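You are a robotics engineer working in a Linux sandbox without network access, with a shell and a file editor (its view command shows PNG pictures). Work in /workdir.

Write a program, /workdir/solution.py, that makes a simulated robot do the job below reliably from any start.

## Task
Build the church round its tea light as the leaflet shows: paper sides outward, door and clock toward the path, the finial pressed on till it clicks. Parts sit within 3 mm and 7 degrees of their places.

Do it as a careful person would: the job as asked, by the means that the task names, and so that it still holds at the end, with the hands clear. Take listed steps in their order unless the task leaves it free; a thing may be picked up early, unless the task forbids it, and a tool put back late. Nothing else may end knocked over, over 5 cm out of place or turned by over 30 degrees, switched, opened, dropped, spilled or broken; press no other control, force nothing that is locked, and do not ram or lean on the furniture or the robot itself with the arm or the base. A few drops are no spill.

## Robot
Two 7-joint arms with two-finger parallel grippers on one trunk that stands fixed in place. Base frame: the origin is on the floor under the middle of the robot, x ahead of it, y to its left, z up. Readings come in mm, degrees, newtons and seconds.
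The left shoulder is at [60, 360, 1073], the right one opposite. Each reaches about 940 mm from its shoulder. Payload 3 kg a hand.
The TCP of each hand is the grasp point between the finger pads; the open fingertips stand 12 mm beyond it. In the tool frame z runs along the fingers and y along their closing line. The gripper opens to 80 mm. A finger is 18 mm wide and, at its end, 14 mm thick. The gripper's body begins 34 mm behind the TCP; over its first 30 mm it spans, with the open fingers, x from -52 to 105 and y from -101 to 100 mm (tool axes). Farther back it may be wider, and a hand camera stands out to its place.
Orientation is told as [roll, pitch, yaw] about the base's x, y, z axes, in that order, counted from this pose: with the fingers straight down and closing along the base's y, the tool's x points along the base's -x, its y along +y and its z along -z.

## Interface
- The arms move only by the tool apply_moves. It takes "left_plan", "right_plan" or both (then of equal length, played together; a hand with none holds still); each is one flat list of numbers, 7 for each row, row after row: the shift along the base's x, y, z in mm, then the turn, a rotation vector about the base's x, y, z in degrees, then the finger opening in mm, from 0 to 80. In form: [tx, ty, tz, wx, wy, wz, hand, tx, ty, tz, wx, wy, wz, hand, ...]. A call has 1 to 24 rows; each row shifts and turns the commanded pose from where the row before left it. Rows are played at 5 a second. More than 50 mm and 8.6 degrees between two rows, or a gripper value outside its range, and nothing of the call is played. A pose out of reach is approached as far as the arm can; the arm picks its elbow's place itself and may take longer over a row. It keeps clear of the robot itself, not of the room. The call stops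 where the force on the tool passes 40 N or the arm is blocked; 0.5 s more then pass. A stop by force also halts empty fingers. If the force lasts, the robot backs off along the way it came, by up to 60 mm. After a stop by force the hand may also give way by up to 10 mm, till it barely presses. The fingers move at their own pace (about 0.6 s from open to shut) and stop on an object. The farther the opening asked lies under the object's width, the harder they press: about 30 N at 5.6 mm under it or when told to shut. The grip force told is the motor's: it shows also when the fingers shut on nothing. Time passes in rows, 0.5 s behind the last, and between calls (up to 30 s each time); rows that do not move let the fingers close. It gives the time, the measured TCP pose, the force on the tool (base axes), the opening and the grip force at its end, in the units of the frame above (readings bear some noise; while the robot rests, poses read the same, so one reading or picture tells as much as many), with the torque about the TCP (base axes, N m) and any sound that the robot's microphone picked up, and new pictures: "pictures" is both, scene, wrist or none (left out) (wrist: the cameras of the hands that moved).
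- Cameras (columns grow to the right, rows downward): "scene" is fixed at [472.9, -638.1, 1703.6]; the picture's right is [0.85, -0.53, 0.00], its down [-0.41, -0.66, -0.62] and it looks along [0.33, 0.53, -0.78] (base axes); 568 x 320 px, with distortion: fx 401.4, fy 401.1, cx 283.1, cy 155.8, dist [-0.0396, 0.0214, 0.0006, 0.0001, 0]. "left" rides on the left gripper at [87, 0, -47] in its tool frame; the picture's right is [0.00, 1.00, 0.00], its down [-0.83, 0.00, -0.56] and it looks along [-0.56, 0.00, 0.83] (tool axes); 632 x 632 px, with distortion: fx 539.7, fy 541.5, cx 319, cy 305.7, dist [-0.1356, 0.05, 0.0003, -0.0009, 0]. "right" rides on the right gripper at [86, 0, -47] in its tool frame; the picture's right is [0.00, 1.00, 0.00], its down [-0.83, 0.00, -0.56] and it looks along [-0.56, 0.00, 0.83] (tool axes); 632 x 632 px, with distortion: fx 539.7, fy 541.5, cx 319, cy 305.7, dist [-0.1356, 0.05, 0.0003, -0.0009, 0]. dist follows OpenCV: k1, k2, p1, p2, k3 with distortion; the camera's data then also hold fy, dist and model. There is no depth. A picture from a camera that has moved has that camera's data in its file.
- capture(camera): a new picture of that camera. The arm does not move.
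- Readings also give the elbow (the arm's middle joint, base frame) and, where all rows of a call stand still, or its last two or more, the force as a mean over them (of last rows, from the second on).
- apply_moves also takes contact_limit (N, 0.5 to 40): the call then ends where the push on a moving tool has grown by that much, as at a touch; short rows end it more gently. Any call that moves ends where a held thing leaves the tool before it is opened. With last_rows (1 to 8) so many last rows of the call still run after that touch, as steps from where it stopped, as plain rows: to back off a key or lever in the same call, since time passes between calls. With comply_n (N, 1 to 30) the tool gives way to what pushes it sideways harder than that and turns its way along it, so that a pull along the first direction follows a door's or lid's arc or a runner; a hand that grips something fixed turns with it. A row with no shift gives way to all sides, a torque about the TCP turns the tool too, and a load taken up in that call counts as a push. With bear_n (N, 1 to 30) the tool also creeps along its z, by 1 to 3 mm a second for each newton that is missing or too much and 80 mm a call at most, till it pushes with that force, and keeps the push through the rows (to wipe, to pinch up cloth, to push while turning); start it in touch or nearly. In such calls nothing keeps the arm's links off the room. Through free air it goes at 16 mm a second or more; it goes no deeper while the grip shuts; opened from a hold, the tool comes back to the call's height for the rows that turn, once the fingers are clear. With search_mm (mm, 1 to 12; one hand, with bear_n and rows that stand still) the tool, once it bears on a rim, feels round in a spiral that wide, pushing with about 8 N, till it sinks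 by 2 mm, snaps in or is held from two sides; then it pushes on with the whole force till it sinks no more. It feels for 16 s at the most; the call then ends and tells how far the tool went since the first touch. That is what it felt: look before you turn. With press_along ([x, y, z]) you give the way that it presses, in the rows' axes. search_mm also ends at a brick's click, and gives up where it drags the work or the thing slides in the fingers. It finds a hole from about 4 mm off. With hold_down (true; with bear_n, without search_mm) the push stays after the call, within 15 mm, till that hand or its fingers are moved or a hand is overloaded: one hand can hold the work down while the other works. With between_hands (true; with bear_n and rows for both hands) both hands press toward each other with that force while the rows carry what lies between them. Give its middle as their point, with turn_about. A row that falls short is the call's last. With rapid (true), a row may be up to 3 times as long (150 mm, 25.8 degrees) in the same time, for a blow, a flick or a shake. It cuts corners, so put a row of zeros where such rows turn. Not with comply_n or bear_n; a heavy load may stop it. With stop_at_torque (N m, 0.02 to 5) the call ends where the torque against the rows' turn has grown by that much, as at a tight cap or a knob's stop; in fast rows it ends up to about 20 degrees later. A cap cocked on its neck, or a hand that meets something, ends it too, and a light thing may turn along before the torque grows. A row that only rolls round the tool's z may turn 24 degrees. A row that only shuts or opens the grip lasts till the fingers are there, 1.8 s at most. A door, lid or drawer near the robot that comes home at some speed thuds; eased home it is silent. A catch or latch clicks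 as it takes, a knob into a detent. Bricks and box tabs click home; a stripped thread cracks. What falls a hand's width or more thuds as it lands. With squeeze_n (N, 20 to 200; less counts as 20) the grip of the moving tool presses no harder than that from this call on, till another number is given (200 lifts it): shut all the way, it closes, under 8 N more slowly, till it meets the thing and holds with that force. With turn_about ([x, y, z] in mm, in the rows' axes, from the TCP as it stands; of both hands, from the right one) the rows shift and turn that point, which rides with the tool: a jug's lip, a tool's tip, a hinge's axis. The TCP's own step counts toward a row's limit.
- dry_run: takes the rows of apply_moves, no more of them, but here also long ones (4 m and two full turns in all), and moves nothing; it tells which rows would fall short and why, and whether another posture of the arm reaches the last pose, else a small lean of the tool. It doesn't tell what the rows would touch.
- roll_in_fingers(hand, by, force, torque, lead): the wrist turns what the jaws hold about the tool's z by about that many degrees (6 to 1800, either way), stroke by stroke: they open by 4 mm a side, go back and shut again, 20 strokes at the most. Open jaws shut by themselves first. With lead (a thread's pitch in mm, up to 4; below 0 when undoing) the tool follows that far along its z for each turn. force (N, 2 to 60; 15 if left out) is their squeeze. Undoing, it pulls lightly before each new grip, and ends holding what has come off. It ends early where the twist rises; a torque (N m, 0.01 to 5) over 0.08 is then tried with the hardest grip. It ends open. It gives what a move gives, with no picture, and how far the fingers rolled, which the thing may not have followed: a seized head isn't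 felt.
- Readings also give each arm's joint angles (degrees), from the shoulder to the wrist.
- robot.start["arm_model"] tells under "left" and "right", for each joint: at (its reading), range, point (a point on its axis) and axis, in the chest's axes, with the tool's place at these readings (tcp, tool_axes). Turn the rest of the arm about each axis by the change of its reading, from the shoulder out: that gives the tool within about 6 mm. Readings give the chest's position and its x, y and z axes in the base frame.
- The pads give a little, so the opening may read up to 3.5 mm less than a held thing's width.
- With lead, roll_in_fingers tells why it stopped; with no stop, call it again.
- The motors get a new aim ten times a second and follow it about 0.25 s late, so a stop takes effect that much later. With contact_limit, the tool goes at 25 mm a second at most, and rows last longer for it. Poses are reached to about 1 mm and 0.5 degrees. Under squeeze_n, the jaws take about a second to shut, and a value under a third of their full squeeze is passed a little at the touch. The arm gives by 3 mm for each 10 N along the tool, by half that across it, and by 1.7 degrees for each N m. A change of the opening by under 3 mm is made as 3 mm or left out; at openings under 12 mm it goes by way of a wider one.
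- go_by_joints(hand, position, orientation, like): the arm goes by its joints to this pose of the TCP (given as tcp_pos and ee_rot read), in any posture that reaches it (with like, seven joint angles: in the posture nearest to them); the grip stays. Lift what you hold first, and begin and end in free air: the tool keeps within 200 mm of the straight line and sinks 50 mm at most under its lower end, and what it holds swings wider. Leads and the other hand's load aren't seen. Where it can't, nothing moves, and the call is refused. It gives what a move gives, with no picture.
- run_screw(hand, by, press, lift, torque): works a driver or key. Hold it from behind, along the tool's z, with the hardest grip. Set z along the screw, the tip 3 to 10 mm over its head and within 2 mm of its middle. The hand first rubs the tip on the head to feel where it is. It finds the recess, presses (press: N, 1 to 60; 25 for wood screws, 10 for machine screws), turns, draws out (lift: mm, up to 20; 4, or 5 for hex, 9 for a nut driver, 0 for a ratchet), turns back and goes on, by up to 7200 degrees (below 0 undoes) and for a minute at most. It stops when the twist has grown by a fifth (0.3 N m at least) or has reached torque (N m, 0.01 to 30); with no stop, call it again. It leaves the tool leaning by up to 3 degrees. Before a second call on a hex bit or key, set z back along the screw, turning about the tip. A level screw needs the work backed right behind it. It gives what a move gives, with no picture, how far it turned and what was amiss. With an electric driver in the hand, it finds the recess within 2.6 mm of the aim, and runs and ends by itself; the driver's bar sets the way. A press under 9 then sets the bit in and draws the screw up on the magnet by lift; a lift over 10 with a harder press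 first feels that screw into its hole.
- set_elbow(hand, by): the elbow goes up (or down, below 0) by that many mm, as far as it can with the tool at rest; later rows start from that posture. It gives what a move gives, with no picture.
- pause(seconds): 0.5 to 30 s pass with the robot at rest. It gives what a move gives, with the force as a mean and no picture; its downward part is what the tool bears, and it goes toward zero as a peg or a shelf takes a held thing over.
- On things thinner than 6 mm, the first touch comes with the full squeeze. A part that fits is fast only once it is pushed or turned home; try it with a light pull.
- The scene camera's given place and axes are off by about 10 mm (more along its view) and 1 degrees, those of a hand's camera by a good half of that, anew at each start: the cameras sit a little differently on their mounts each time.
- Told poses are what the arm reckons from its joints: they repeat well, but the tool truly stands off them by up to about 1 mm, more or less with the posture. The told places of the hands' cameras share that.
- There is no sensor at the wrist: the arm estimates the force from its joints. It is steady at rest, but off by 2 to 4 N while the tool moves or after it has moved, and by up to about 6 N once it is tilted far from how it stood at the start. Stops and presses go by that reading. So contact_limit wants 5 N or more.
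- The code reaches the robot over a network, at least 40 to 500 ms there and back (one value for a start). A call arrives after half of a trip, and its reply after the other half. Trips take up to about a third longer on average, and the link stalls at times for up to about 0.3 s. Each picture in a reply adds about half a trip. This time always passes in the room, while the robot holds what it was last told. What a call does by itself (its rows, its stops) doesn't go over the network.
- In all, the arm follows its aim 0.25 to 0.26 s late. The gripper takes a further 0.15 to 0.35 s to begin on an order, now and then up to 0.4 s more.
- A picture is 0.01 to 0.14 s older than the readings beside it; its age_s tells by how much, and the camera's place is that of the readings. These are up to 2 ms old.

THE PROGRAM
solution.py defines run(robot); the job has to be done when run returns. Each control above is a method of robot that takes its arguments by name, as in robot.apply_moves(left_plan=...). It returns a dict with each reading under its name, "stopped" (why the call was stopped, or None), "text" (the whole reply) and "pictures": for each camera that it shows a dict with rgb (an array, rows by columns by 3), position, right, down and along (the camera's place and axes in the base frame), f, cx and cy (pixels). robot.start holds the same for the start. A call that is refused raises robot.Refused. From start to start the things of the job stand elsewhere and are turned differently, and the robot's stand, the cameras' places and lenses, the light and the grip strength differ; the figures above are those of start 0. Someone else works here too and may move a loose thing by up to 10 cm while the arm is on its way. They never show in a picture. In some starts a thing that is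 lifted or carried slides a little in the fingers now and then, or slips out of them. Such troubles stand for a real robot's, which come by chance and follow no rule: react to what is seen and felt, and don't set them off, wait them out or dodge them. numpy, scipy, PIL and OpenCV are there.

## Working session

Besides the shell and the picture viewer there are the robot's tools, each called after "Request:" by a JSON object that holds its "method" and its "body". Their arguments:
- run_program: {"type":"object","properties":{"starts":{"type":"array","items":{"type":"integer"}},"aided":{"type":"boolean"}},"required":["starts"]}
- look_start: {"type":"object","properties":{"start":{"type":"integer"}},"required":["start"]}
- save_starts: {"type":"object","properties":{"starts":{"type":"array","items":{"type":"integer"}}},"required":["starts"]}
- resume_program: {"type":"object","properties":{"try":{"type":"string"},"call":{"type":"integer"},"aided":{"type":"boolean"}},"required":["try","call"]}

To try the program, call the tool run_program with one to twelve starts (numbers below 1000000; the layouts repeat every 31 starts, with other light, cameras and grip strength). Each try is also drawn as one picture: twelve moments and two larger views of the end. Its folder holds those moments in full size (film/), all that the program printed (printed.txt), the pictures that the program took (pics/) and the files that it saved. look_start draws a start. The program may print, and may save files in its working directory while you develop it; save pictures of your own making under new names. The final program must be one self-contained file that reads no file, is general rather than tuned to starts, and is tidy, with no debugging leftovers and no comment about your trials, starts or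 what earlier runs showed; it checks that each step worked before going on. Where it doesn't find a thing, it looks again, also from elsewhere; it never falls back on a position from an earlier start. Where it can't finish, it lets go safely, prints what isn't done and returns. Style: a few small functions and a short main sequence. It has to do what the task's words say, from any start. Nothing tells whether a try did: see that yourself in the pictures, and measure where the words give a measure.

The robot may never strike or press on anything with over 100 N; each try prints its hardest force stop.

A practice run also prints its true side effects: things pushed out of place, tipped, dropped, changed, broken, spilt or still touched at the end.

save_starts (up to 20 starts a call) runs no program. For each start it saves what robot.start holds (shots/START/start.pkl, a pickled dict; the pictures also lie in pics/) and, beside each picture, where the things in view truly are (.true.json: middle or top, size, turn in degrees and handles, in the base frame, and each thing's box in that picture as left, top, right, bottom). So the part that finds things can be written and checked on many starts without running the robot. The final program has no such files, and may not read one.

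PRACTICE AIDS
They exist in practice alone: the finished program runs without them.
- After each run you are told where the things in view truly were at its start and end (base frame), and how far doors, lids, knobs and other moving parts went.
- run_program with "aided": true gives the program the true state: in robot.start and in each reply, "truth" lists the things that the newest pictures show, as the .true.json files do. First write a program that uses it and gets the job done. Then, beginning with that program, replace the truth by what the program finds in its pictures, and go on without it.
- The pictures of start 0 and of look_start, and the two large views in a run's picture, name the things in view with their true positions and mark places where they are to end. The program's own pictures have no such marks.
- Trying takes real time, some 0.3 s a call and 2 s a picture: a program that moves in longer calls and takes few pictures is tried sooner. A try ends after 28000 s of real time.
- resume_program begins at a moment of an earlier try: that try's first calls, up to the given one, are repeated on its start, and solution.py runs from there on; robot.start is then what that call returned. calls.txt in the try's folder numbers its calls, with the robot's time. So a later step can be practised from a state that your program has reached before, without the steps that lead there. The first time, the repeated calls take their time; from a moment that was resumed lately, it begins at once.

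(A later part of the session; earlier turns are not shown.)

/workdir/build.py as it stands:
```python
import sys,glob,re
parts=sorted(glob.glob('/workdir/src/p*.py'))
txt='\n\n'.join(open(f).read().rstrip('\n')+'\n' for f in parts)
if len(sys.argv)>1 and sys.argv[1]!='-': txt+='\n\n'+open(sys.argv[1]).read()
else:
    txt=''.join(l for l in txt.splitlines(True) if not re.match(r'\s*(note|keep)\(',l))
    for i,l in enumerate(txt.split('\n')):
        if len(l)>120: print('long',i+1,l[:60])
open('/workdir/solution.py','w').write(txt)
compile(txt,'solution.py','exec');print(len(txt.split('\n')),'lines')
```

```bash
cd /workdir && python3 build.py && wc solution.py && sed -n 1,520p solution.py
```

```text
1960 lines
 1959 12680 97421 solution.py
import collections
import contextlib
import functools

import cv2
import numpy as np
from scipy.ndimage import gaussian_filter1d
from scipy.optimize import least_squares
from scipy.spatial import ConvexHull
from scipy.spatial.transform import Rotation

# ---------------------------------------------------------------- poses (4 x 4, mm)

UP = np.array([0.0, 0.0, 1.0])


def pose(at=(0, 0, 0), roll=0, pitch=0, yaw=0):
    T = np.eye(4)
    T[:3, :3] = Rotation.from_euler("xyz", [roll, pitch, yaw], degrees=True).as_matrix()
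    T[:3, 3] = at
    return T


def frame(at, axes):
    """The pose of a point and three axes."""
    T = pose(at)
    T[:3, :3] = Rotation.from_matrix(np.array(axes).T).as_matrix()
    return T


def inv(T):
    return np.linalg.inv(T)


def carry(T, points):
    return np.asarray(points, float) @ T[:3, :3].T + T[:3, 3]


def spread(poses, points):
    return points @ poses[:, :3, :3].transpose(0, 2, 1) + poses[:, None, :3, 3]


def raised(T, height):
    return pose((0, 0, height)) @ T


def backed(tool, distance):
    """A tool pose drawn back as steeply as the pads allow."""
    return pose(distance * unit(UP - tool[2, 1] * tool[:3, 1])) @ tool


def twist(step):
    """The pose of a shift (mm) and a rotation vector (degrees)."""
    T = pose(step[:3])
    T[:3, :3] = Rotation.from_rotvec(step[3:], degrees=True).as_matrix()
    return T


def untwist(T):
    return np.r_[T[:3, 3], Rotation.from_matrix(T[:3, :3]).as_rotvec(degrees=True)]


def gap(A, B):
    """Distance and angle between two poses."""
    step = untwist(inv(A) @ B)
    return np.linalg.norm(step[:3]), np.linalg.norm(step[3:])


def heading(T):
    return np.degrees(np.arctan2(T[1, 0], T[0, 0]))


def lean(T):
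    return np.degrees(np.arccos(np.clip(T[2, 2], -1, 1)))


def unit(v):
    return v / np.maximum(np.linalg.norm(v, axis=-1, keepdims=True), 1e-9)


def first(row):
    return row[0]


# ---------------------------------------------------------------- shapes


class Solid:
    """A convex solid: its planes, and its edges with the normals of the faces that meet there."""

    def __init__(self, points, paint=None):
        hull = ConvexHull(np.asarray(points, float))
        self.paint = paint
        self.corners = hull.points[hull.vertices]
        self.triangles = hull.points[hull.simplices]
        self.normals = hull.equations[:, :3]
        self.planes = np.unique(hull.equations.round(5) + 0.0, axis=0)
        self.middle = (self.corners.min(0) + self.corners.max(0)) / 2
        self.radius = np.linalg.norm(self.corners - self.middle, axis=1).max()
        self.edges = [(*hull.points[np.delete(hull.simplices[i], k)], self.normals[i], self.normals[j])
                      for i, row in enumerate(hull.neighbors) for k, j in enumerate(row)
                      if i < j and self.normals[i] @ self.normals[j] < 0.99999]

    def distance(self, points):
        return (points @ self.planes[:, :3].T + self.planes[:, 3]).max(1)

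    def hides(self, eye, points):
        """Which sight lines from the eye to the points pass through the solid, and do not just graze it."""
        rays = points - eye
        near = np.linalg.norm(np.cross(unit(rays), self.middle - eye), axis=1) < self.radius
        start = self.planes[:, :3] @ eye + self.planes[:, 3] + 0.15
        rate = rays[near] @ self.planes[:, :3].T
        cross = -start / np.where(abs(rate) < 1e-9, 1e-9, rate)
        enter = np.where(rate < -1e-9, cross, 0).max(1, initial=0)
        leave = np.where(rate > -1e-9, cross, 1).min(1, initial=1)
        near[near] = enter < leave
        return near


@functools.lru_cache(None)
def skin(solid, step):
    """Points spread over a solid's faces."""
    points = []
    for corners in solid.triangles:
        count = int(np.linalg.norm(corners - np.roll(corners, 1, 0), axis=1).max() / step * 1.5) + 1
        shares = [(i, j, count - i - j) for i in range(count + 1) for j in range(count + 1 - i)]
        points.append(np.array(shares) @ corners / count)
    points = np.vstack([solid.corners] + points)
    return points[np.unique(np.floor(points / step + 0.5), axis=0, return_index=True)[1]]


def skins(solids, step):
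    return np.vstack([skin(solid, step) for solid in solids])


class Shape:
    """Solids and flat outlines, with points spread along all their edges. Marks are solids that repaint the skin."""

    def __init__(self, solids, outlines=(), marks=(), step=2.0):
        self.solids, self.outlines, self.marks, self.step, self.paint = solids, outlines, marks, step, solids[0].paint
        self.corners = np.vstack([s.corners for s in solids])
        self.middle = (self.corners.min(0) + self.corners.max(0)) / 2
        edges = [e for s in solids for e in s.edges]
        edges += [(a, b, n, n) for line, n in outlines for a, b in zip(line, np.roll(line, -1, 0))]
        rows = []
        for a, b, left, right in edges:
            count = max(1, int(np.linalg.norm(b - a) / step))
            rows += [(a + (b - a) * (i + 0.5) / count, unit(b - a), left, right) for i in range(count)]
        self.points, self.along, self.left, self.right = np.array(rows, float).transpose(1, 0, 2)
        bend = (self.left * self.right).sum(1)
        self.sharp = (bend < 0.85) | (bend > 0.99999)

    def dots(self):
        """Points on the skin, by paint."""
        points = skins(self.solids, 1.5 * self.step)
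        paints = np.array([s.paint for s in self.solids for _ in skin(s, 1.5 * self.step)], object)
        for mark in self.marks:
            paints[mark.distance(points) < 0] = mark.paint
        return {paint: points[paints == paint] for paint in dict.fromkeys(paints) if paint}

    def bearing(self, placed):
        """This shape joined with the bare solids of shapes placed in its frame."""
        solids = [Solid(carry(T, solid.corners)) for shape, T in placed for solid in shape.solids]
        return Shape(self.solids + solids, self.outlines, self.marks, self.step) if solids else self

    def hides(self, eye, points):
        return np.any([s.hides(eye, points) for s in self.solids], axis=0)

    def showing(self, eye):
        """Indices of the edge points that an eye, given in the shape's frame, can see."""
        sight = unit(eye - self.points)
        left, right = (self.left * sight).sum(1), (self.right * sight).sum(1)
        index = np.flatnonzero((left * right < 0) | (self.sharp & (np.minimum(left, right) > 0.1)))
        return index[~self.hides(eye, self.points[index])]


def unhidden(eye, points, placed):
    """Which points an eye sees with none of the placed shapes before them."""
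    clear = np.ones(len(points), bool)
    for shape, T in placed:
        back = inv(T)
        clear[clear] = ~shape.hides(carry(back, eye), carry(back, points[clear]))
    return clear


def square(x, y, z, at=(0, 0)):
    return [(at[0] + i * x, at[1] + j * y, z) for i, j in ((-1, -1), (1, -1), (1, 1), (-1, 1))]


def circle(radius, z, at=(0, 0), count=24):
    angles = np.arange(count) * 2 * np.pi / count
    return [(at[0] + radius * np.cos(a), at[1] + radius * np.sin(a), z) for a in angles]


def box(x, y, z, paint=None):
    return Solid([(i, j, k) for i in x for j in y for k in z], paint)


def turned(profile, paint=None):
    return Solid([p for radius, z in profile for p in circle(radius, z)], paint)


def slab(outline, y, paint=None):
    return Solid([(x, j, z) for x, z in outline for j in y], paint)


def oblong(half, low, high):
    return [(-half, low), (half, low), (half, high), (-half, high)]


def dial(radius, z):
    return [(x, z + y) for x, y, _ in circle(radius, 0)]


# ---------------------------------------------------------------- the kit and the hand, in their own frames
# A part's origin is the middle of its underside; its front (paper, clock, path) faces -y.

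DOWN = pose(pitch=180)
SLOTS = (-63, -21, 21, 63)
STUB = -24.7
PAPER = (-4, -2.9)
OBLONG = oblong(48, 0, 66)
GABLE = [(-44, 0), (44, 0), (44, 74), (0, 118), (-44, 74)]


def chamfered(x, y, z, cut, paint):
    x, y = sorted(x), sorted(y)
    top = [(i, j, z[1]) for i in (x[0] + cut, x[1] - cut) for j in (y[0] + cut, y[1] - cut)]
    return Solid([(i, j, k) for i in x for j in y for k in (z[0], z[1] - cut)] + top, paint)


def peg(z, y=0):
    return chamfered((-6, 6), (y - 6, y + 6), (z, z + 8), 1.5, "wood")


def base_shape():
    inner, groove, outer, across = (-9, -3.35), (-3.35, 3.35), (3.35, 9), (-9, 9)
    bars = ((groove, groove), (inner, inner), (outer, (-9, 3.35)), (across, outer))
    posts = [chamfered(i * (48 + np.array(x)), j * (52 + np.array(y)), (20, 82.2), 1.2, "white")
             for i in (-1, 1) for j in (-1, 1) for x, y in bars]
    holes = [circle(19.7, 20, count=40), circle(11.55, 20, (-98, -30)), circle(11.55, 20, (98, -30))]
    return Shape([box((-120, 120), (-75, 75), (0.4, 20), "white")] + posts, [(np.array(h), UP) for h in holes],
                 [Solid([(x, y, z + i) for x, y, z in hole for i in (-1, 1)], "wood") for hole in holes], 4)


def roof_shape():
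    halves = [slab([(0, 60), (i * 59.9, 0), (i * 53.7, 0), (0, 53.7)], (-66, 66), "green") for i in (-1, 1)]
    stub = [slab([(0, 59.9), (i * 17, 43), (i * 17, 83), (0, 83)], (STUB - 17, STUB + 17), "white") for i in (-1, 1)]
    return Shape(halves + stub + [peg(83, STUB)], step=2.5)


def block_shape(height, paint, marks=()):
    return Shape([box((-17, 17), (-17, 17), (0, height), paint), peg(height)], marks=marks, step=1.5)


def wall_shape(outline, marks):
    return Shape([slab(outline, (-3, 3), "wood")], marks=[slab(outline, PAPER, "paper")] + marks)


BASE = base_shape()
ROOF = roof_shape()
HOLDER = Shape([box((-58, 58), (-82.5, 82.5), (0, 18), "wood")], step=3)
WALL = wall_shape(OBLONG, [box((x - 7, x + 7), PAPER, (18, 48), "gold") for x in (-24, 0, 24)])
DOOR_GABLE = wall_shape(GABLE, [box((-13, 13), PAPER, (0, 47), "red")])
BLUE_GABLE = wall_shape(GABLE, [slab(dial(16, 59), PAPER, "blue")])
CLOCK = block_shape(30, "red", [slab(dial(10, 15.5), (-18, -16), "dial")])
BELFRY = block_shape(40, "white")
SPIRE = Shape([Solid(square(17, 17, 0) + square(17, 17, 16.6) + square(5, 5, 55), "green"),
               turned([(2.5, 55), (2.5, 61.5), (1, 63)], "wood")], step=1.5)
FINIAL = Shape([turned([(7, 0), (7, 11)], "gold"),
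                turned([(7, 11), (9.5, 14.2), (9.5, 21.7), (2.2, 30)], "gold")], step=1)
TEA_LIGHT = Shape([turned([(19, 0), (19, 18)], "white"), turned([(2.5, 18), (4.5, 24), (0.7, 36)], "gold")], step=1.5)
TREE = Shape([turned([(12, 16), (17.5, 26), (17, 42), (2, 95)], "bristle"), turned([(10.9, 0), (10.9, 16)], "wood")])
LEAFLET = Shape([Solid([(x, y, z) for x in (-210, 210) for y, z in ((0, 5.5), (150, 265.5), (152, 264), (2, 4))],
                       "white")], step=8)


@functools.lru_cache(None)
def hand_shape(opening, whole=True):
    """The fingers at an opening and, if whole, the gripper's body, its camera and the wrist."""
    solids = []
    for side in (-1, 1):
        def level(half, near, far, z):
            return [(x, side * (opening / 2 + y), z) for x in (-half, half) for y in (near, far)]
        solids += [Solid(level(9, 0, 14, 12) + level(9, 0, 15, -6.5)),
                   Solid(level(10, 6, 16, -6.5) + level(11, 12, 28, -25) + level(11, 12, 28, -34))]
    if whole:
        solids += [Solid(square(20, 101, -34) + square(31, 104, -100) + square(31, 95, -150)),
                   box((-52, -26), (-19, 19), (-84, -44)),
                   slab([(71, -62), (91, -45), (108, -64), (92, -83), (25, -104), (25, -90)], (-18, 18))]
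    return Shape(solids, step=5)


def tip_shape(opening):
    """The bright plates that the hand's camera sees on the fingertips."""
    return Shape([box((10.08, 10.1), side * (opening / 2 + np.array([9, 13.8])), (-6.65, 8.85), "white")
                  for side in (-1, 1)], step=1)


# ---------------------------------------------------------------- pictures and edge fitting

NUDGES = [twist(0.1 * axis) for axis in np.eye(6)]
PAINTS = {"white": ((-0.04, 0.05), (-0.1, 0.05), (0.9, 9)),
          "paper": ((-0.01, 0.07), (-0.16, -0.02), (0.5, 9)),
          "dial": ((-0.02, 0.22), (-0.28, 0.02), (0.3, 9)),
          "wood": ((0.08, 0.25), (-0.36, -0.17), (0.2, 9)),
          "gold": ((0.08, 0.3), (-1.3, -0.42), (0.1, 9)),
          "red": ((0.45, 1.3), (-0.15, 0.15), (-0.1, 9)),
          "green": ((-0.55, -0.28), (-0.25, -0.08), (0.1, 9)),
          "blue": ((-0.6, -0.1), (0.2, 0.9), (-0.2, 9)),
          "bristle": ((-0.05, 0.07), (-0.1, 0.03), (0.35, 1.25))}


def disc(radius):
    return cv2.getStructuringElement(cv2.MORPH_ELLIPSE, (2 * radius + 1,) * 2)


class View:
    """One picture, from a camera at tool @ mount. Blinds are the placed shapes of the fingers before it."""

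    def __init__(self, picture, tool, mount, blinds):
        self.tool, self.mount, self.blinds = tool, mount, blinds
        self.focal = np.array([picture["f"], picture.get("fy", picture["f"])], float)
        self.centre = np.array([picture["cx"], picture["cy"]], float)
        self.dist = np.array(picture.get("dist", np.zeros(5)), float)
        self.rgb = np.asarray(picture["rgb"], np.uint8)
        self.size = np.array(self.rgb.shape[1::-1])
        self.grains, self.tints = {}, {}

    @property
    def camera(self):
        return self.tool @ self.mount

    def lens(self, points):
        x, y = (points[:, :2] / np.maximum(points[:, 2:], 1)).T.clip(-1.3, 1.3)
        k1, k2, p1, p2, k3 = self.dist
        r = x * x + y * y
        scale = 1 + r * (k1 + r * (k2 + r * k3))
        bent = [x * scale + 2 * p1 * x * y + p2 * (r + 2 * x * x), y * scale + p1 * (r + 2 * y * y) + 2 * p2 * x * y]
        return np.column_stack(bent) * self.focal + self.centre

    def project(self, points):
        return self.lens(carry(inv(self.camera), points))

    def inside(self, pixels, border=3):
        return ((pixels >= border) & (pixels <= self.size - 1 - border)).all(1)

    def rays(self, pixels):
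        plain = (np.asarray(pixels, float).reshape(-1, 1, 2) - self.centre) / self.focal
        plain = cv2.undistortPoints(plain, np.eye(3), self.dist)[:, 0]
        return np.column_stack([plain, np.ones(len(plain))]) @ self.camera[:3, :3].T

    def ground(self, pixels, z):
        """Where the sight lines of pixels meet the level z."""
        eye, rays = self.camera[:3, 3], self.rays(pixels)
        return eye + rays * ((z - eye[2]) / np.minimum(rays[:, 2:], -1e-3))

    def free(self, points, others=()):
        """Which points lie in the picture with neither the hand nor one of the other things before them."""
        return self.inside(self.project(points)) & unhidden(self.camera[:3, 3], points, self.blinds + list(others))

    def edges(self, shape, T, others=()):
        """The visible edge points of a shape: index, pixel and the edge's normal in the picture."""
        index = shape.showing(carry(inv(T), self.camera[:3, 3]))
        index = index[self.free(carry(T, shape.points[index]), others)]
        pixels = self.project(carry(T, shape.points[index]))
        along = self.project(carry(T, shape.points[index] + 0.2 * shape.along[index])) - pixels
        return index, pixels, unit(along)[:, ::-1] * [1, -1]

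    def cover(self, placed):
        """The pixels that placed shapes take up."""
        mask = np.zeros(self.rgb.shape[:2], np.uint8)
        for shape, T in placed:
            for solid in shape.solids:
                corners = carry(inv(self.camera) @ T, solid.corners)
                if corners[:, 2].min() > 1:
                    cv2.fillConvexPoly(mask, cv2.convexHull(np.rint(self.lens(corners)).astype(np.int32)), 1)
        return mask

    def vacant(self, others):
        """The pixels well clear of the hand and the other things."""
        return cv2.dilate(self.cover(self.blinds + list(others)), np.ones((7, 7), np.uint8)) == 0

    def colours(self):
        """Per pixel, the logarithms of redness, blueness and brightness against the dark counter."""
        image = cv2.GaussianBlur(self.rgb.astype(np.float32), (0, 0), 1) + 8
        level = image.mean(2)
        image = np.log(image / np.median(image[level <= np.percentile(level, 40)], axis=0))
        return np.dstack([image[..., 0] - image[..., 1], image[..., 2] - image[..., 1], image.max(2)])

    def tint(self, paint):
        """Per pixel, how well it matches a paint, from 0 to 1."""
        if paint not in self.tints:
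            low, high = np.array(PAINTS[paint], np.float32).T
            miss = np.maximum(low - self.colours, self.colours - high).clip(0) / np.float32([0.04, 0.05, 0.2])
            match = np.exp(-np.square(miss).sum(2))
            if paint == "bristle":
                level = self.colours[..., 2]
                rough = cv2.medianBlur(abs(level - cv2.GaussianBlur(level, (0, 0), 2.5)), 5)
                match *= np.clip(cv2.GaussianBlur(rough, (0, 0), 3) / 0.016 - 0.4, 0, 1)
                match = cv2.morphologyEx(cv2.medianBlur(match, 5), cv2.MORPH_OPEN, disc(6))
            self.tints = dict([*self.tints.items()][-2:] + [(paint, match)])
        return self.tints[paint]

    def grain(self, blur):
        """Per pixel, the direction of the colour steps near it as a doubled-angle vector of length 0 to 1."""
        if blur not in self.grains:
            image = cv2.GaussianBlur(np.sqrt(self.rgb.astype(np.float32) + 20) * 24, (0, 0), 1.0)
            x, y = (cv2.Sobel(image, -1, *axis, scale=1 / 8) for axis in ((1, 0), (0, 1)))
            tensor = np.dstack([(x * x - y * y).sum(2), (2 * x * y).sum(2), (x * x + y * y).sum(2)])
            tensor = cv2.GaussianBlur(tensor[..., :2] / (tensor[..., 2:] + 20), (0, 0), blur)
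            self.grains = {blur: tensor * max(1, blur / 1.5)}
        return self.grains[blur]

    def steps(self, pixels, normals, reach):
        """The three strongest colour steps across each edge point: offsets in pixels, and strengths."""
        offsets = np.arange(-reach - 2.5, reach + 2.6, 0.5)
        image, profile = self.rgb.astype(np.float32), 0
        for side in (-1.2, 0, 1.2):
            middle = pixels + side * normals[:, ::-1] * [1, -1]
            where = (middle[:, None] + offsets[:, None] * normals[:, None]).astype(np.float32)
            profile = profile + cv2.remap(image, where, None, cv2.INTER_LINEAR, borderMode=cv2.BORDER_REPLICATE) / 3
        slope = np.linalg.norm(gaussian_filter1d(profile, 1.3, axis=1, order=1), axis=2) * 2
        before, here, after = slope[:, 3:-5], slope[:, 4:-4], slope[:, 5:-3]
        peaks = np.where((here > before) & (here >= after), here, 0)
        where = offsets[4:-4] + 0.25 * (before - after) / np.minimum(before - 2 * here + after, -1e-6)
        best = np.argsort(-peaks, axis=1)[:, :3]
        return np.take_along_axis(where, best, 1), np.take_along_axis(peaks, best, 1)


def pixel_slopes(view, points, axes):
    """How the pixels of points move per unit of each part of a twist about the given axes, a pose."""
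    pixels, local = view.project(points), carry(inv(axes), points)
    return np.array([view.project(carry(axes @ nudge, local)) - pixels for nudge in NUDGES]) / 0.1


def match_edges(view, shape, T, axes, reach, others):
    """Per visible edge point: how a twist moves it across its edge, its miss in pixels, and a weight."""
    index, pixels, normals = view.edges(shape, T, others)
    if len(index) < 4:
        return np.zeros((0, 6)), np.zeros(0), np.zeros(0)
    offsets, strengths = view.steps(pixels, normals, reach)
    trust = np.clip((strengths - 2.5) / 10, 0, 1) * (strengths / (strengths[:, :1] + 1e-6)) ** 0.5
    weights = trust / (1 + (offsets / (0.4 * reach)) ** 2) ** 2
    best = weights.argmax(1)[:, None]
    slopes = (pixel_slopes(view, carry(T, shape.points[index]), axes) * normals).sum(2).T
    return slopes, np.take_along_axis(offsets, best, 1)[:, 0], np.take_along_axis(weights, best, 1)[:, 0]


def fit(views, shape, T, pivot, slack, others=(), reaches=(6, 4, 3, 2, 2)):
    """Slide a shape's edges onto the pictures. Slack is how far it may stray, per axis of the pivot, a frame
    that rides on the shape. Gives the pose and the share of the visible edge that was found there."""
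    stiffness, strayed = 1 / np.square(np.array(slack, float)), np.zeros(6)
    for reach in reaches:
        matches = [match_edges(view, shape, T, T @ pivot, reach, others) for view in views]
        slopes, misses, weights = (np.concatenate(part) for part in zip(*matches))
        if len(misses) < 8:
            return T, 0.0
        robust = weights
        for _ in range(4):
            weighted = slopes.T * robust
            step = np.linalg.solve(weighted @ slopes + np.diag(stiffness), weighted @ misses - stiffness * strayed)
            robust = weights / (1 + ((misses - slopes @ step) / (0.3 * reach)) ** 2)
        T, strayed = T @ pivot @ twist(step) @ inv(pivot), strayed + step
    return T, float(np.mean((weights > 0.03) & (abs(misses - slopes @ step) < 1.2)))


def grid(spans, step):
    """All twists within the half widths given per axis; step is one number or one per axis."""
    axes = [np.linspace(-half, half, 2 * int(np.ceil(half / size)) + 1)
            for half, size in zip(spans, np.broadcast_to(step, 6))]
    return np.stack(np.meshgrid(*axes), -1).reshape(-1, 6)


def search(views, shape, guesses, pivot, twists, blur=2.0, others=(), keep=3, paint=False):
    """The poses, among the guesses moved by the small twists, that lie best along the pictures' edges
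    and, if asked, on the shape's paint."""
    def sample(view, image, points, weights, T):
        pixels, slopes = view.project(carry(T, points)), pixel_slopes(view, carry(T, points), T @ pivot)
        places = (np.float32(pixels + np.tensordot(batch, slopes, 1)) for batch in batches)
        values = (cv2.remap(image, where, None, cv2.INTER_NEAREST, borderMode=cv2.BORDER_REPLICATE) for where in places)
        return np.concatenate([np.tensordot(value, weights, weights.ndim) for value in values])

    found, dots = [], shape.dots[shape.paint]
    dots, batches = dots[::len(dots) // 60 + 1], np.array_split(twists, len(twists) // 1000 + 1)
    for T in guesses:
        total, count = np.zeros(len(twists)), 0
        for view in views:
            index, _, normals = view.edges(shape, T, others)
            some = np.unique(np.linspace(0, len(index) - 1, min(len(index), 160)).astype(int))
            (x, y), count = normals[some].T, count + len(some)
            if len(some):
                total += sample(view, view.grain(blur), shape.points[index[some]], np.c_[x * x - y * y, 2 * x * y], T)
            if paint:
                total += sample(view, view.tint(shape.paint), dots, np.full(len(dots), len(some) / len(dots)), T)
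        for _ in range(keep if len(guesses) < 4 else 1):
            best = total.argmax()
            found.append((total[best] / (count + 10), T @ pivot @ twist(twists[best]) @ inv(pivot)))
            total[np.linalg.norm(twists - twists[best], axis=1) < 3] = -1e3
    return [T for _, T in sorted(found, key=first, reverse=True)[:keep]]


def best_fit(views, shape, starts, pivot, slack, others=(), reaches=(6, 4, 3, 2, 2)):
    return max((fit(views, shape, T, pivot, slack, others, reaches) for T in starts), key=lambda pair: pair[1])


def level_pivot(shape, T):
    """A frame in the middle of a shape that is level when the shape stands at T."""
    pivot = pose(shape.middle)
    if lean(T) > 20:
        pivot[:3, :3] = T[:3, :3].T
    return pivot


# ---------------------------------------------------------------- finding things

CELL = 4.0
```

```bash
cd /workdir && sed -n 520,1010p solution.py
```

```text
def patch(shape, rest):
    """The middle and the half sides of the low part of a shape that lies in a rest."""
    corners = carry(rest, shape.corners)
    corners = corners[corners[:, 2] < 70]
    return (corners.min(0) + corners.max(0)) / 2, np.ptp(corners[:, :2], axis=0).clip(18, None) / 2


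def spots(views, shape, rest, centre, radius, others, count):
    """The places near centre, a point on the table, where a patch of the shape's paint and size stands out."""
    middle, half = patch(shape, rest)
    ticks = np.arange(-radius, radius + 1, CELL)
    cells = np.stack(np.meshgrid(ticks, ticks, [min(middle[2], 30)]), -1)[:, :, 0] + centre
    tint, seen = np.zeros((2, len(ticks), len(ticks)))
    for view in views:
        pixels = view.project(cells.reshape(-1, 3)).reshape(*tint.shape, 2).astype(np.float32)
        pixels[np.linalg.norm(cells - view.camera[:3, 3], axis=2) > 750] = -9
        vacant = view.vacant(others).astype(np.float32)
        tint += cv2.remap(view.tint(shape.paint) * vacant, pixels, None, cv2.INTER_LINEAR)
        seen += cv2.remap(vacant, pixels, None, cv2.INTER_LINEAR)
    tint = cv2.morphologyEx(((tint + 0.1) / (seen + 0.25)).astype(np.float32), cv2.MORPH_CLOSE, np.ones((5, 5)))
    score = 0
    reach = int(np.hypot(*half) / CELL) + 7
    plane = np.stack(np.meshgrid(*[np.arange(-reach, reach + 1) * CELL] * 2), -1)
    for yaw in np.arange(0, 180, 600 / half.max() if half.max() > 30 else 180):
        out = (abs(plane @ pose(yaw=yaw)[:2, :2]) - half).max(2)
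        inside, ring = out < -1, (out > 7) & (out < 24)
        score = np.maximum(score, cv2.filter2D(tint, -1, inside / inside.sum() - ring / ring.sum()))
    found = []
    while len(found) < count and score.max() > 0.1:
        found.append(cells[np.unravel_index(score.argmax(), score.shape)] * [1, 1, 0] + centre * UP)
        score[np.linalg.norm((cells - found[-1])[..., :2], axis=2) < 1.3 * half.max() + 12] = 0
    return found


def best_views(views, point, others, count=3):
    """The views that show a point best: near, unhidden and well inside the picture."""
    def merit(view):
        margin = (view.size / 2 - abs(view.project(point[None])[0] - view.size / 2)).min()
        return min(margin, 90) * (0.2 + view.free(point[None], others)[0]) / np.linalg.norm(view.camera[:3, 3] - point)
    return sorted((view for view in views if merit(view) > 0), key=lambda view: -merit(view))[:count]


def likeness(views, shape, T, others):
    """How well the paints show on a shape standing at T, how much its paint shows round it,
    and the share of it that the best view has in sight."""
    matches, halo, sight = collections.defaultdict(list), [], 0
    for view in views:
        shown = []
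        for paint, dots in shape.dots.items():
            dots = carry(T, dots[~shape.hides(carry(inv(T), view.camera[:3, 3]), dots)])
            free = view.free(dots, others)
            x, y = np.rint(view.project(dots[free])).astype(int).T
            matches[paint] += view.tint(paint)[y, x].tolist()
            shown += free.tolist()
        away, sight = cv2.distanceTransform(1 - view.cover([(shape, T)]), cv2.DIST_L2, 3), max(sight, np.mean(shown))
        halo += view.tint(shape.paint)[(away > 4) & (away < 12) & view.vacant(others)].tolist()
    weights = {paint: len(match) ** 0.25 for paint, match in matches.items() if len(match) > 5}
    inside = sum(weight * np.mean(matches[paint]) for paint, weight in weights.items())
    return inside / (sum(weights.values()) + 0.1), sum(halo) / (len(halo) + 20), sight


def facing(eye, shape, T):
    """Those dots of the last mark on the front of a shape standing at T that face an eye."""
    dots = carry(T, shape.dots[shape.marks[-1].paint])
    return dots[unit(eye - dots) @ T[:3, 1] < -0.22]


def painted(views, shape, T, others):
    """How well its last mark shows on the front of a shape standing at T; below 0 if no picture shows that place."""
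    scores, paint = [], shape.marks[-1].paint
    for view in views:
        dots = facing(view.camera[:3, 3], shape, T)
        x, y = np.rint(view.project(dots[view.free(dots, others)])).astype(int).T
        if len(x) > 0.25 * len(shape.dots[paint]):
            scores.append(view.tint(paint)[y, x].mean())
    return np.percentile(scores, 75) if scores else -1


def apart(shape, T, others):
    """Whether a shape at T is another thing than those that are known already."""
    return all(np.linalg.norm(carry(T, shape.middle) - carry(at, other.middle)) > 24 for other, at in others)


def locate(views, shape, guesses, others, spans, slack=(3, 3, 0.3, 0.01, 0.01, 3)):
    """The best pose within spans (per axis of a level frame) of the guesses, and its merit, from 0 to about 1."""
    pivot, coarse = level_pivot(shape, guesses[0]), max(1, max(spans[:3]) / 8)
    degree = np.degrees(1.5 * coarse / np.linalg.norm(shape.corners[:, :2] - shape.middle[:2], axis=1).max())
    twists = grid(spans, (coarse, coarse, 2 * coarse, degree, degree, degree))
    found = []
    for T in search(views, shape, guesses, pivot, twists, 1 + coarse, others, 6 if shape is FINIAL else 4, True):
        T, share = fit(views, shape, T, pivot, slack, others)
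        paint, halo, sight = likeness(views, shape, T, others)
        found.append(((share + paint - halo) / 2 * min(1, sight / (0.1 if shape is LEAFLET else 0.4)), T))
    return max(found, key=first)


def find(views, shape, rests, turns, centre, radius, others, count, enough=0.72, rise=0):
    """Poses of a shape lying in one of its rests near centre, with their merits, the best first."""
    found = []
    for spot in spots(views, shape, rests[0], centre, radius, others, count):
        if found and max(map(first, found)) > enough:
            break
        near = best_views(views, spot + patch(shape, rests[0])[0] * UP, others)
        for rest in rests if near else ():
            size, whole = np.ptp(shape.corners, axis=0).max(), 360 if lean(rest) > 20 else 360 / turns
            step = 0 if whole < 20 else 30 if size < 70 else 15
            middle = pose(-patch(shape, rest)[0] * [1, 1, 0]) @ rest
            guesses = [pose(spot, yaw=yaw) @ middle for yaw in np.arange(0, whole, step or 360)]
            span = np.clip(size / 2.5, 10, 24)
            slack = (3, 3, 0.3 + rise / 4, 0.01, 0.01, 3)
            merit, T = locate(near, shape, guesses, others, (span, span, rise, 0, 0, step / 2), slack)
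            found.append((merit, T))
            if 0.35 < merit < 0.85:
                finer = locate(near, shape, [T], others, (7, 7, 0, 0, 0, step / 6), slack)
                found[-1] = max(found[-1], finer, key=first)
    return sorted(found, key=first, reverse=True)


def scan(views, shape, poses):
    """How well a shape lies along the pictures' edges and on its paints, at many poses that differ by a shift."""
    def pixels(view, points):
        return view.project(spread(poses, points).reshape(-1, 3)).reshape(len(poses), -1, 2).astype(np.float32)

    total = 0
    for view in views:
        eye = carry(inv(poses.mean(0)), view.camera[:3, 3])
        index = shape.showing(eye)
        index = index[::len(index) // 36 + 1]
        where = pixels(view, shape.points[index])
        x, y = unit(pixels(view, shape.points[index] + shape.along[index]) - where).transpose(2, 0, 1)
        grain = cv2.remap(view.grain(4), where, None, cv2.INTER_NEAREST)
        shown = {paint: dots[~shape.hides(eye, dots)] for paint, dots in shape.dots.items()}
        tints = [cv2.remap(view.tint(paint), pixels(view, dots[::int(len(dots) ** 0.6)]), None, cv2.INTER_NEAREST)
                 for paint, dots in shown.items() if len(dots)]
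        total += (grain[..., 0] * (y * y - x * x) - grain[..., 1] * 2 * x * y).mean(1) + np.hstack(tints).mean(1) / 2
    return total / len(views)


def landings(views, shape, turn, cells, room):
    """The two best poses, with their scores, of a shape that is turned so and has come down over one of the cells."""
    poses = np.tile(turn @ pose(-shape.middle), (len(cells), 1, 1))
    poses[:, :3, 3] += cells
    points = spread(poses, skins(shape.solids, 8))
    heights = room.heights(points, 0)
    drop = (np.minimum(heights, room.table + 20) - points[..., 2]).max(1) + turn[2, 3]
    poses[:, 2, 3] += drop
    buried = (heights > np.maximum(points[..., 2] + drop[:, None] + 3, room.table + 22)).mean(1)
    scores = scan(views, shape, poses) - np.minimum(3 * buried, 0.5)
    elsewhere = np.linalg.norm(cells - cells[scores.argmax()], axis=1) > 25
    return [(scores[i], poses[i]) for i in (scores.argmax(), np.where(elsewhere, scores, -9).argmax())]


def settle(views, shape, T, room, others):
    """The merit and the pose that refine a rough one: level or, if that fits clearly better, leaning."""
    pivot, found = pose(shape.middle) @ frame((0, 0, 0), T[:3, :3]), []
    for spans, steps, slack, bonus in (((6, 6, 0, 0, 0, 10), 2, (3, 3, 0.3, 0.01, 0.01, 3), 0.04),
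                                       ((4, 4, 9, 10, 10, 10), (2, 2, 3, 5, 5, 5), [3] * 6, 0)):
        start = search(views, shape, [T], pivot, grid(spans, steps), 2.5, others, 1, True)[0]
        fitted, share = fit(views, shape, start, pivot, slack, others, (8, 6, 4, 3, 2, 2))
        paint, halo, sight = likeness(views, shape, fitted, others)
        points = carry(fitted, np.vstack([shape.middle, skins(shape.solids, 4)]))
        depth = np.min([solid.distance(carry(inv(at), points)) for other, at in others for solid in other.solids], 0)
        buried = np.mean((depth < -1.5) & (points[:, 2] > room.table + 21) | (points[:, 2] < room.table - 3))
        merit = (2 * share + paint - halo) / 3 * min(1, sight / 0.4) - 3 * buried + bonus
        found.append((merit * (depth[0] > 1), fitted))
    return max(found, key=first)


def rummage(views, shape, turns, centre, radius, room, others):
    """The merit and the pose of a shape that has fallen near centre and lies about in one of the turns."""
    cells = grid((radius, radius, 0, 0, 0, 0), 6 if radius > 50 else 3)[:, :3]
    cells = cells[np.linalg.norm(cells, axis=1) < radius] + centre * [1, 1, 0]
    rough = sorted((pair for turn in turns for pair in landings(views, shape, turn, cells, room)), key=first)
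    return max((settle(views, shape, T, room, others) for _, T in rough[-14:]), key=first)


# ---------------------------------------------------------------- arms

BALL = unit(np.array([p for p in np.ndindex(5, 5, 5) if 0 in p or 4 in p]) - 2.0)
FOREARM = ((0, 0, 55), (0, 40, 55), (0, 80, 53), (55, 90, 42), (105, 85, 42), (155, 60, 48), (210, 20, 58),
           (265, 0, 60), (320, 0, 60), (375, 0, 60))


class Trouble(Exception):
    """A step did not go as planned. The weight tells how much of the patience for a part that uses up."""

    def __init__(self, why, weight=1):
        super().__init__(why)
        self.weight = weight


class Lost(Trouble):
    """A thing is not where it was thought to be, and has to be looked for."""

    def __init__(self, why, *things, weight=1):
        super().__init__(why, weight)
        for thing in things:
            thing.lost = True


class Chain:
    """An arm's kinematics, for many postures at once."""

    def __init__(self, model, chest):
        self.zero = np.array(model["at"], float)
        self.points = carry(chest, model["point"])
        self.axes = unit(np.array(model["axis"], float)) @ chest[:3, :3].T
        self.home = chest @ frame(model["tcp"], model["tool_axes"])
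        low, high = np.array(model["range"], float).T
        self.low = np.maximum(low + 5, [-160, -70, -65, 33, -115, -20, -360])
        self.high = np.minimum(high - 5, [160, 85, 65, 165, 115, 170, 360])

    def forward(self, joints):
        """Tool poses, and the points and axes of the joints."""
        turn, shift, points, axes = np.eye(3)[None], np.zeros((len(joints), 3)), [], []
        for angle, point, axis in zip((joints - self.zero).T, self.points, self.axes):
            points.append(turn @ point + shift)
            axes.append(turn @ axis + 0 * shift)
            turn = turn @ Rotation.from_rotvec(np.outer(angle, axis), degrees=True).as_matrix()
            shift = points[-1] - turn @ point
        tools = np.tile(np.eye(4), (len(joints), 1, 1))
        tools[:, :3, :3], tools[:, :3, 3] = turn, shift
        return tools @ self.home, np.stack(points, 1), np.stack(axes, 1)

    def follow(self, targets, joints, rounds=16):
        """Postures for the targets, reached from the given ones, and which of them got there."""
        joints, reached, busy = np.array(joints, float), np.zeros(len(targets), bool), np.arange(len(targets))
        for _ in range(rounds):
            now, wanted = joints[busy], targets[busy]
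            tools, points, axes = self.forward(now)
            turn = Rotation.from_matrix(wanted[:, :3, :3] @ tools[:, :3, :3].transpose(0, 2, 1))
            error = np.hstack([wanted[:, :3, 3] - tools[:, :3, 3], 3 * turn.as_rotvec(degrees=True)])
            reached[busy] = np.linalg.norm(error, axis=1) < 0.5
            slopes = np.concatenate([np.radians(np.cross(axes, tools[:, None, :3, 3] - points)), 3 * axes], 2)
            ease = np.tile([1, 1, 0.15, 1, 0.6, 1, 1], (len(now), 1))
            for _ in range(2):
                eased = slopes * ease[..., None]
                step = (eased @ np.linalg.solve(slopes.transpose(0, 2, 1) @ eased + 0.1 * np.eye(6),
                                                error[..., None]))[..., 0]
                ease[((now >= self.high) & (step > 0)) | ((now <= self.low) & (step < 0))] = 1e-4
            step *= np.minimum(1, 25 / (abs(step).max(1, keepdims=True) + 1e-9))
            joints[busy] = np.where(reached[busy, None], now, np.clip(now + step, self.low, self.high))
            busy = busy[~reached[busy]]
            if not len(busy):
                break
        return joints, reached

    def strain(self, joints):
        """How awkward postures are: near their limits, stretched or twisted."""
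        room = np.minimum(joints - self.low, self.high - joints)
        return (np.clip(1 - room / 20, 0, 1) ** 2).sum(1) * 2 + (joints[:, 2] / 50) ** 2 + (joints[:, 4] / 90) ** 2

    def outline(self, joints):
        """Tool poses, and points on balls that stand for the forearm and the wrist."""
        tools, points, axes = self.forward(joints)
        wrist, down = points[:, 5], tools[:, :3, 2]
        along = axes[:, 4] * np.sign(self.axes[4] @ (self.points[5] - self.points[3]))
        inward = unit(np.cross(points[:, 6] - wrist, down)) * np.sign(self.axes[0, 2])
        balls = [(wrist - back * along + aside * inward, radius) for back, aside, radius in FOREARM]
        balls += [(tools[:, :3, 3] - back * down, 46) for back in (150, 190, 230, 260)]
        return tools, np.concatenate([centre[:, None] + radius * BALL for centre, radius in balls], 1)

    def solve(self, targets, barred=None):
        """The easiest posture for each target and its strain, which is infinite where there is none."""
        reach = targets[:, :3, 3] - 200 * targets[:, :3, 2] - self.points[0]
        swing = np.degrees(np.arctan2(reach[:, 1], reach[:, 0])) * np.sign(self.axes[0, 2])
        seeds = np.array([[-0.6 * elbow, 20, elbow, 90, 0, 70, wrist] for elbow in (0, -40, 40)
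                          for wrist in (-160, -45, 70)])[:, None] + np.outer(swing, np.eye(7)[0])
        joints, reached = self.follow(np.tile(targets, (len(seeds), 1, 1)), seeds.reshape(-1, 7), 20)
        if barred and reached.any():
            reached[reached] = ~barred(joints[reached])
        strain = np.where(reached, self.strain(joints), np.inf).reshape(len(seeds), -1)
        return joints.reshape(seeds.shape)[strain.argmin(0), np.arange(len(targets))], strain.min(0)


class Arm:
    """One arm with its gripper. Its camera stands at tool @ mount and its load, if any, at tool @ hold.
    Moves count from aim, the commanded pose, which is kept in step with the readings.
    Bumps are the postures in which it has met something on its way."""

    def __init__(self, robot, name):
        start, picture = robot.start, robot.start["pictures"][name]
        self.robot, self.name, self.side = robot, name, 1 if name == "left" else -1
        self.chain = Chain(start["arm_model"][name], frame(start["chest position"], start["chest axes"]))
        self.calibrated, self.parked, self.load, self.hold, self.aim, self.clicks = False, False, None, None, None, 0
        self.bumps = np.zeros((0, 7))
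        self.read(start)
        self.mount = inv(self.tool) @ frame(picture["position"], [picture[k] for k in ("right", "down", "along")])
        self.grip = min(80.0, self.opening)

    def read(self, reply):
        self.reply = reply
        self.tool = pose(reply[f"{self.name}_tcp_pos"], *reply[f"{self.name}_ee_rot"]) @ DOWN
        self.joints = np.array(reply[f"{self.name}_joint angles"], float)
        self.opening = float(reply[f"{self.name}_opening"])
        self.push = float(reply[f"{self.name}_contact_force"][2])
        self.clicks += any(sound in str(reply.get("heard")) for sound in ("snap", "click"))
        if reply["stopped"] or "out of reach" in reply["text"] or self.aim is None:
            self.aim = self.tool.copy()
        elif abs(self.push) < 8:
            self.aim = self.aim @ twist(0.6 * untwist(inv(self.aim) @ self.tool))
        if self.load and (self.opening < 1.5 or "left the tool" in str(reply["stopped"])):
            thing, self.load = self.load, None
            thing.last = self.tool @ self.hold
            raise Lost("it slipped out of the fingers", thing)

    def trace(self, poses, **options):
        """Pass through poses, one a row; False if the move was stopped."""
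        for done in range(0, len(poses), 24):
            plan = []
            for T in poses[done:done + 24]:
                plan += [*(T - self.aim)[:3, 3].tolist(), *untwist(T @ inv(self.aim))[3:].tolist(), self.grip]
                self.aim = T.copy()
            try:
                self.read(self.robot.apply_moves(**{f"{self.name}_plan": plan}, **options))
            except self.robot.Refused as refusal:
                self.aim = self.tool.copy()
                raise Trouble(f"a move was refused: {refusal}") from refusal
            if self.reply["stopped"]:
                return False
        return True

    def move(self, T, pace, **options):
        """Go straight to a pose at pace mm a row; False if the move was stopped."""
        way, (length, angle) = untwist(inv(self.aim) @ T), gap(self.aim, T)
        count = 1 + int(max(length / pace, angle / min(7, pace / 2)))
        return self.trace([self.aim @ twist(way * (i + 1) / count) for i in range(count)], **options)

    def go(self, T, pace=15.0, **options):
        if max(gap(self.aim, T)) > 0.1 and not self.move(T, pace, **options):
            raise Trouble(f"the {self.name} hand met something")

    def descend(self, T):
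        """Go to a pose through air that should be free, ready to stop at a touch."""
        self.go(T, 5, contact_limit=12)

    def swing(self, joints):
        """Go by the joints into a posture or, if the robot refuses that, by rows along the same way."""
        far = abs(joints - self.joints).max()
        if far < 1:
            return
        tool = self.chain.forward(joints[None])[0][0]
        angles = Rotation.from_matrix((tool @ DOWN)[:3, :3]).as_euler("xyz", degrees=True)
        try:
            reply = self.robot.go_by_joints(hand=self.name, position=tool[:3, 3].tolist(),
                                            orientation=angles.tolist(), like=joints.tolist())
            self.aim = tool
            self.read(reply)
        except self.robot.Refused:
            self.trace(self.chain.forward(np.linspace(self.joints, joints, int(far / 1.5) + 3)[1:])[0])
        if self.reply["stopped"]:
            self.bumps = np.vstack([self.bumps, self.joints])
            raise Trouble(f"the {self.name} arm met something")

        self.grip = float(np.clip(opening, 0, 80))
        self.trace([self.aim])

    def look(self):
        self.trace([self.aim] * 2, pictures="wrist")
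        picture = self.reply["pictures"].get(self.name) or self.robot.capture(camera=self.name)["pictures"][self.name]
        return View(picture, self.tool, self.mount, [(hand_shape(round(self.opening), False), self.tool)])


# ---------------------------------------------------------------- planning


class Room:
    """The heights of what stands on the table, on a 1 mm grid. What is clear of it is clear from above, too.
    Snags are the tool poses on the way to which the fingers have met something."""

    def __init__(self, table, placed, snags=()):
        solids = [(solid, T) for shape, T in placed for solid in shape.solids]
        corners = np.vstack([carry(T, solid.corners) for solid, T in solids] + [np.zeros(3)])[:, :2]
        self.origin = np.floor(corners.min(0)) - 40
        heights = np.full((np.ceil(corners.max(0)) + 40 - self.origin).astype(int), table, np.float32)
        for solid, T in solids:
            cells = carry(T, solid.corners)[:, :2] - self.origin
            (x0, y0), (x1, y1) = cells.min(0).astype(int), cells.max(0).astype(int) + 2
            a, b, c, d = (solid.planes @ inv(T)).T
            x, y = np.meshgrid(np.arange(x0, x1) + self.origin[0], np.arange(y0, y1) + self.origin[1], indexing="ij")
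            z = (0.3 - a * x[..., None] - b * y[..., None] - d) / np.where(abs(c) < 1e-6, 1e-6, c)
            top, bottom = z[..., c > -1e-6].min(2), z[..., c <= -1e-6].max(2)
            heights[x0:x1, y0:y1] = np.maximum(heights[x0:x1, y0:y1], np.where(top >= bottom, top, table))
        self.table, self.maps, self.snags = table, {0: heights}, snags

    def heights(self, points, margin):
        """The heights under points, with all things grown by the margin."""
        if margin not in self.maps:
            self.maps[margin] = cv2.dilate(self.maps[0], disc(margin)) + 0.7 * margin
        cells = np.rint(points[..., :2] - self.origin).astype(int).clip(0, np.array(self.maps[0].shape) - 1)
        return self.maps[margin][cells[..., 0], cells[..., 1]]

    def hits(self, points, margin):
        """Per row of points, whether one of them comes closer to something than the margin."""
        return (points[..., 2] < self.heights(points, margin)).any(-1)

    def crowding(self, tools, opening):
        """How tight the hand stands at each tool pose: 0 with room to spare, infinite where it would touch."""
        solids = hand_shape(round(opening)).solids
        fingers, body = spread(tools, skins(solids[:4], 3)), spread(tools, skins(solids[4:], 7))
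        tight = self.hits(fingers, 3) + 1.0 * self.hits(body, 7) + self.hits(body, 15)
        tight += body[..., 2].min(1) < self.table + 24
        for snag in self.snags:
            tight += 3 * (np.linalg.norm(tools - snag, axis=1)[:, 3] < 20) * (abs(tools[:, :, 1] @ snag[:, 1]) > 0.85)
        return np.where(self.hits(fingers, 1) | self.hits(body, 4), np.inf, 0.7 * tight)

    def blocks(self, arm, joints, margin):
        """In which postures the arm, its hand or its load come closer to something than the margin."""
        tools, links = arm.chain.outline(joints)
        points = skins(hand_shape(round(arm.opening)).solids, 10)
        if arm.load:
            points = np.vstack([points, carry(arm.hold, skins(arm.load.shape.solids, 8))])
        bumped = (abs(joints[:, None] - arm.bumps).max(2) < 10).any(1)
        return bumped | self.hits(spread(tools, points), margin) | self.hits(links, 15 if margin > 8 else 8)


def rate(arm, room, tools, opening, rise):
    """Per tool pose, the cost of coming down to it from the height rise, and the posture at that height."""
    cost, postures = np.full(len(tools), np.inf), np.zeros((len(tools), 7))
    stretch = np.linalg.norm(tools[:, :3, 3] - 200 * tools[:, :3, 2] - arm.chain.points[0], axis=1)
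    index = np.flatnonzero((abs(tools[:, 2, 1]) < 0.75) & (stretch < 830) & (arm.side * tools[:, 1, 3] > -260))
    cost[index] = room.crowding(tools[index], opening) + 8 * abs(tools[index, 2, 1])
    index = np.flatnonzero(cost < np.inf)
    if len(index):
        above = np.array([backed(tool, rise) for tool in tools[index]])
        high, strain = arm.chain.solve(above, lambda joints: room.hits(arm.chain.outline(joints)[1], 15))
        low, reached = arm.chain.follow(tools[index], high)
        reached &= ~room.hits(arm.chain.outline(low)[1], 15)
        cost[index] += np.where(reached, (strain + arm.chain.strain(low)) / 2, np.inf)
        postures[index] = high
    return cost, postures


def grasp_options(arm, room, choice, poses, spare, rise):
    """For each grip of a choice, on a part that counts as standing at any of the poses: the least cost,
    the tool pose and the posture above it."""
    tools = poses @ np.array([grip.pose for grip in choice])[:, None]
    cost, postures = rate(arm, room, tools.reshape(-1, 4, 4), min(80, choice[0].width + 2 * spare), rise)
    best = cost.reshape(len(tools), -1).argmin(1) + np.arange(len(tools)) * len(poses)
    return cost[best], tools.reshape(-1, 4, 4)[best], postures[best]


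def clearing(arm, room, joints):
    """The lowest tool pose and posture straight above a posture in which the arm stands clear."""
    tools = np.array([raised(arm.chain.forward(joints[None])[0][0], height) for height in range(0, 200, 10)])
    postures, reached = arm.chain.follow(tools, np.tile(joints, (len(tools), 1)))
    clear = reached & ~room.blocks(arm, postures, 12)
    best = clear.argmax() if clear.any() else max(0, reached.sum() - 1)
    return tools[best], postures[best]


def route(arm, room, goal):
    """Postures that lead the arm from where it stands to the goal posture, clear of the room."""
    def line(a, b):
        return np.linspace(a, b, int(abs(b - a).max() / 1.5) + 8)

    def leaves(a, b, margin):
        blocked = room.blocks(arm, line(a, b), margin)
        return not blocked[blocked.argmin():].any()

    def lifts(joints, margin):
        tool = arm.chain.forward(joints[None])[0][0]
        inward = unit((arm.chain.points[0] - tool[:3, 3]) * [1, 1, 0])
        ways = ((0, 0), (50, 0), (110, 0), (20, 70), (70, 70), (180, 30), (160, 150), (280, 100), (330, 250))
        targets = np.array([pose(up * UP + back * inward) @ tool for up, back in ways])
        postures = arm.chain.follow(targets, np.tile(joints, (len(ways), 1)))[0]
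        return [(up + back, q) for (up, back), q in zip(ways, postures)
                if up == 0 or (q[3] > min(40, joints[3]) and leaves(joints, q, 3) and leaves(joints, q, margin))]

    for margin, near in ((30, 8), (12, 8), (12, 3)):
        ends = lifts(goal, near)
        for _, a, b in sorted(((g + h, a, b) for g, a in lifts(arm.joints, near) for h, b in ends), key=first):
            way = line(a, b)
            heights = arm.chain.forward(way)[0][:, 2, 3]
            if heights.min() > min(heights[0], heights[-1]) - 40 and not room.blocks(arm, way, margin).any():
                return list(np.linspace(a, b, int(abs(b - a).max() / 60) + 2)) + [goal]
    raise Trouble("no free way for the arm")


# ---------------------------------------------------------------- the things on the table

Grip = collections.namedtuple("Grip", "pose width cost")
UPRIGHT = [np.eye(4)]
HALF_TURNS = [pose(), pose(yaw=180)]


def grips(width, height, tilts, yaws=(0,), out=0.0, y=0.0, cost=0.0):
    """Tool poses on a part. The wrist leans away from the camera for a positive tilt, and out shifts it that way."""
```

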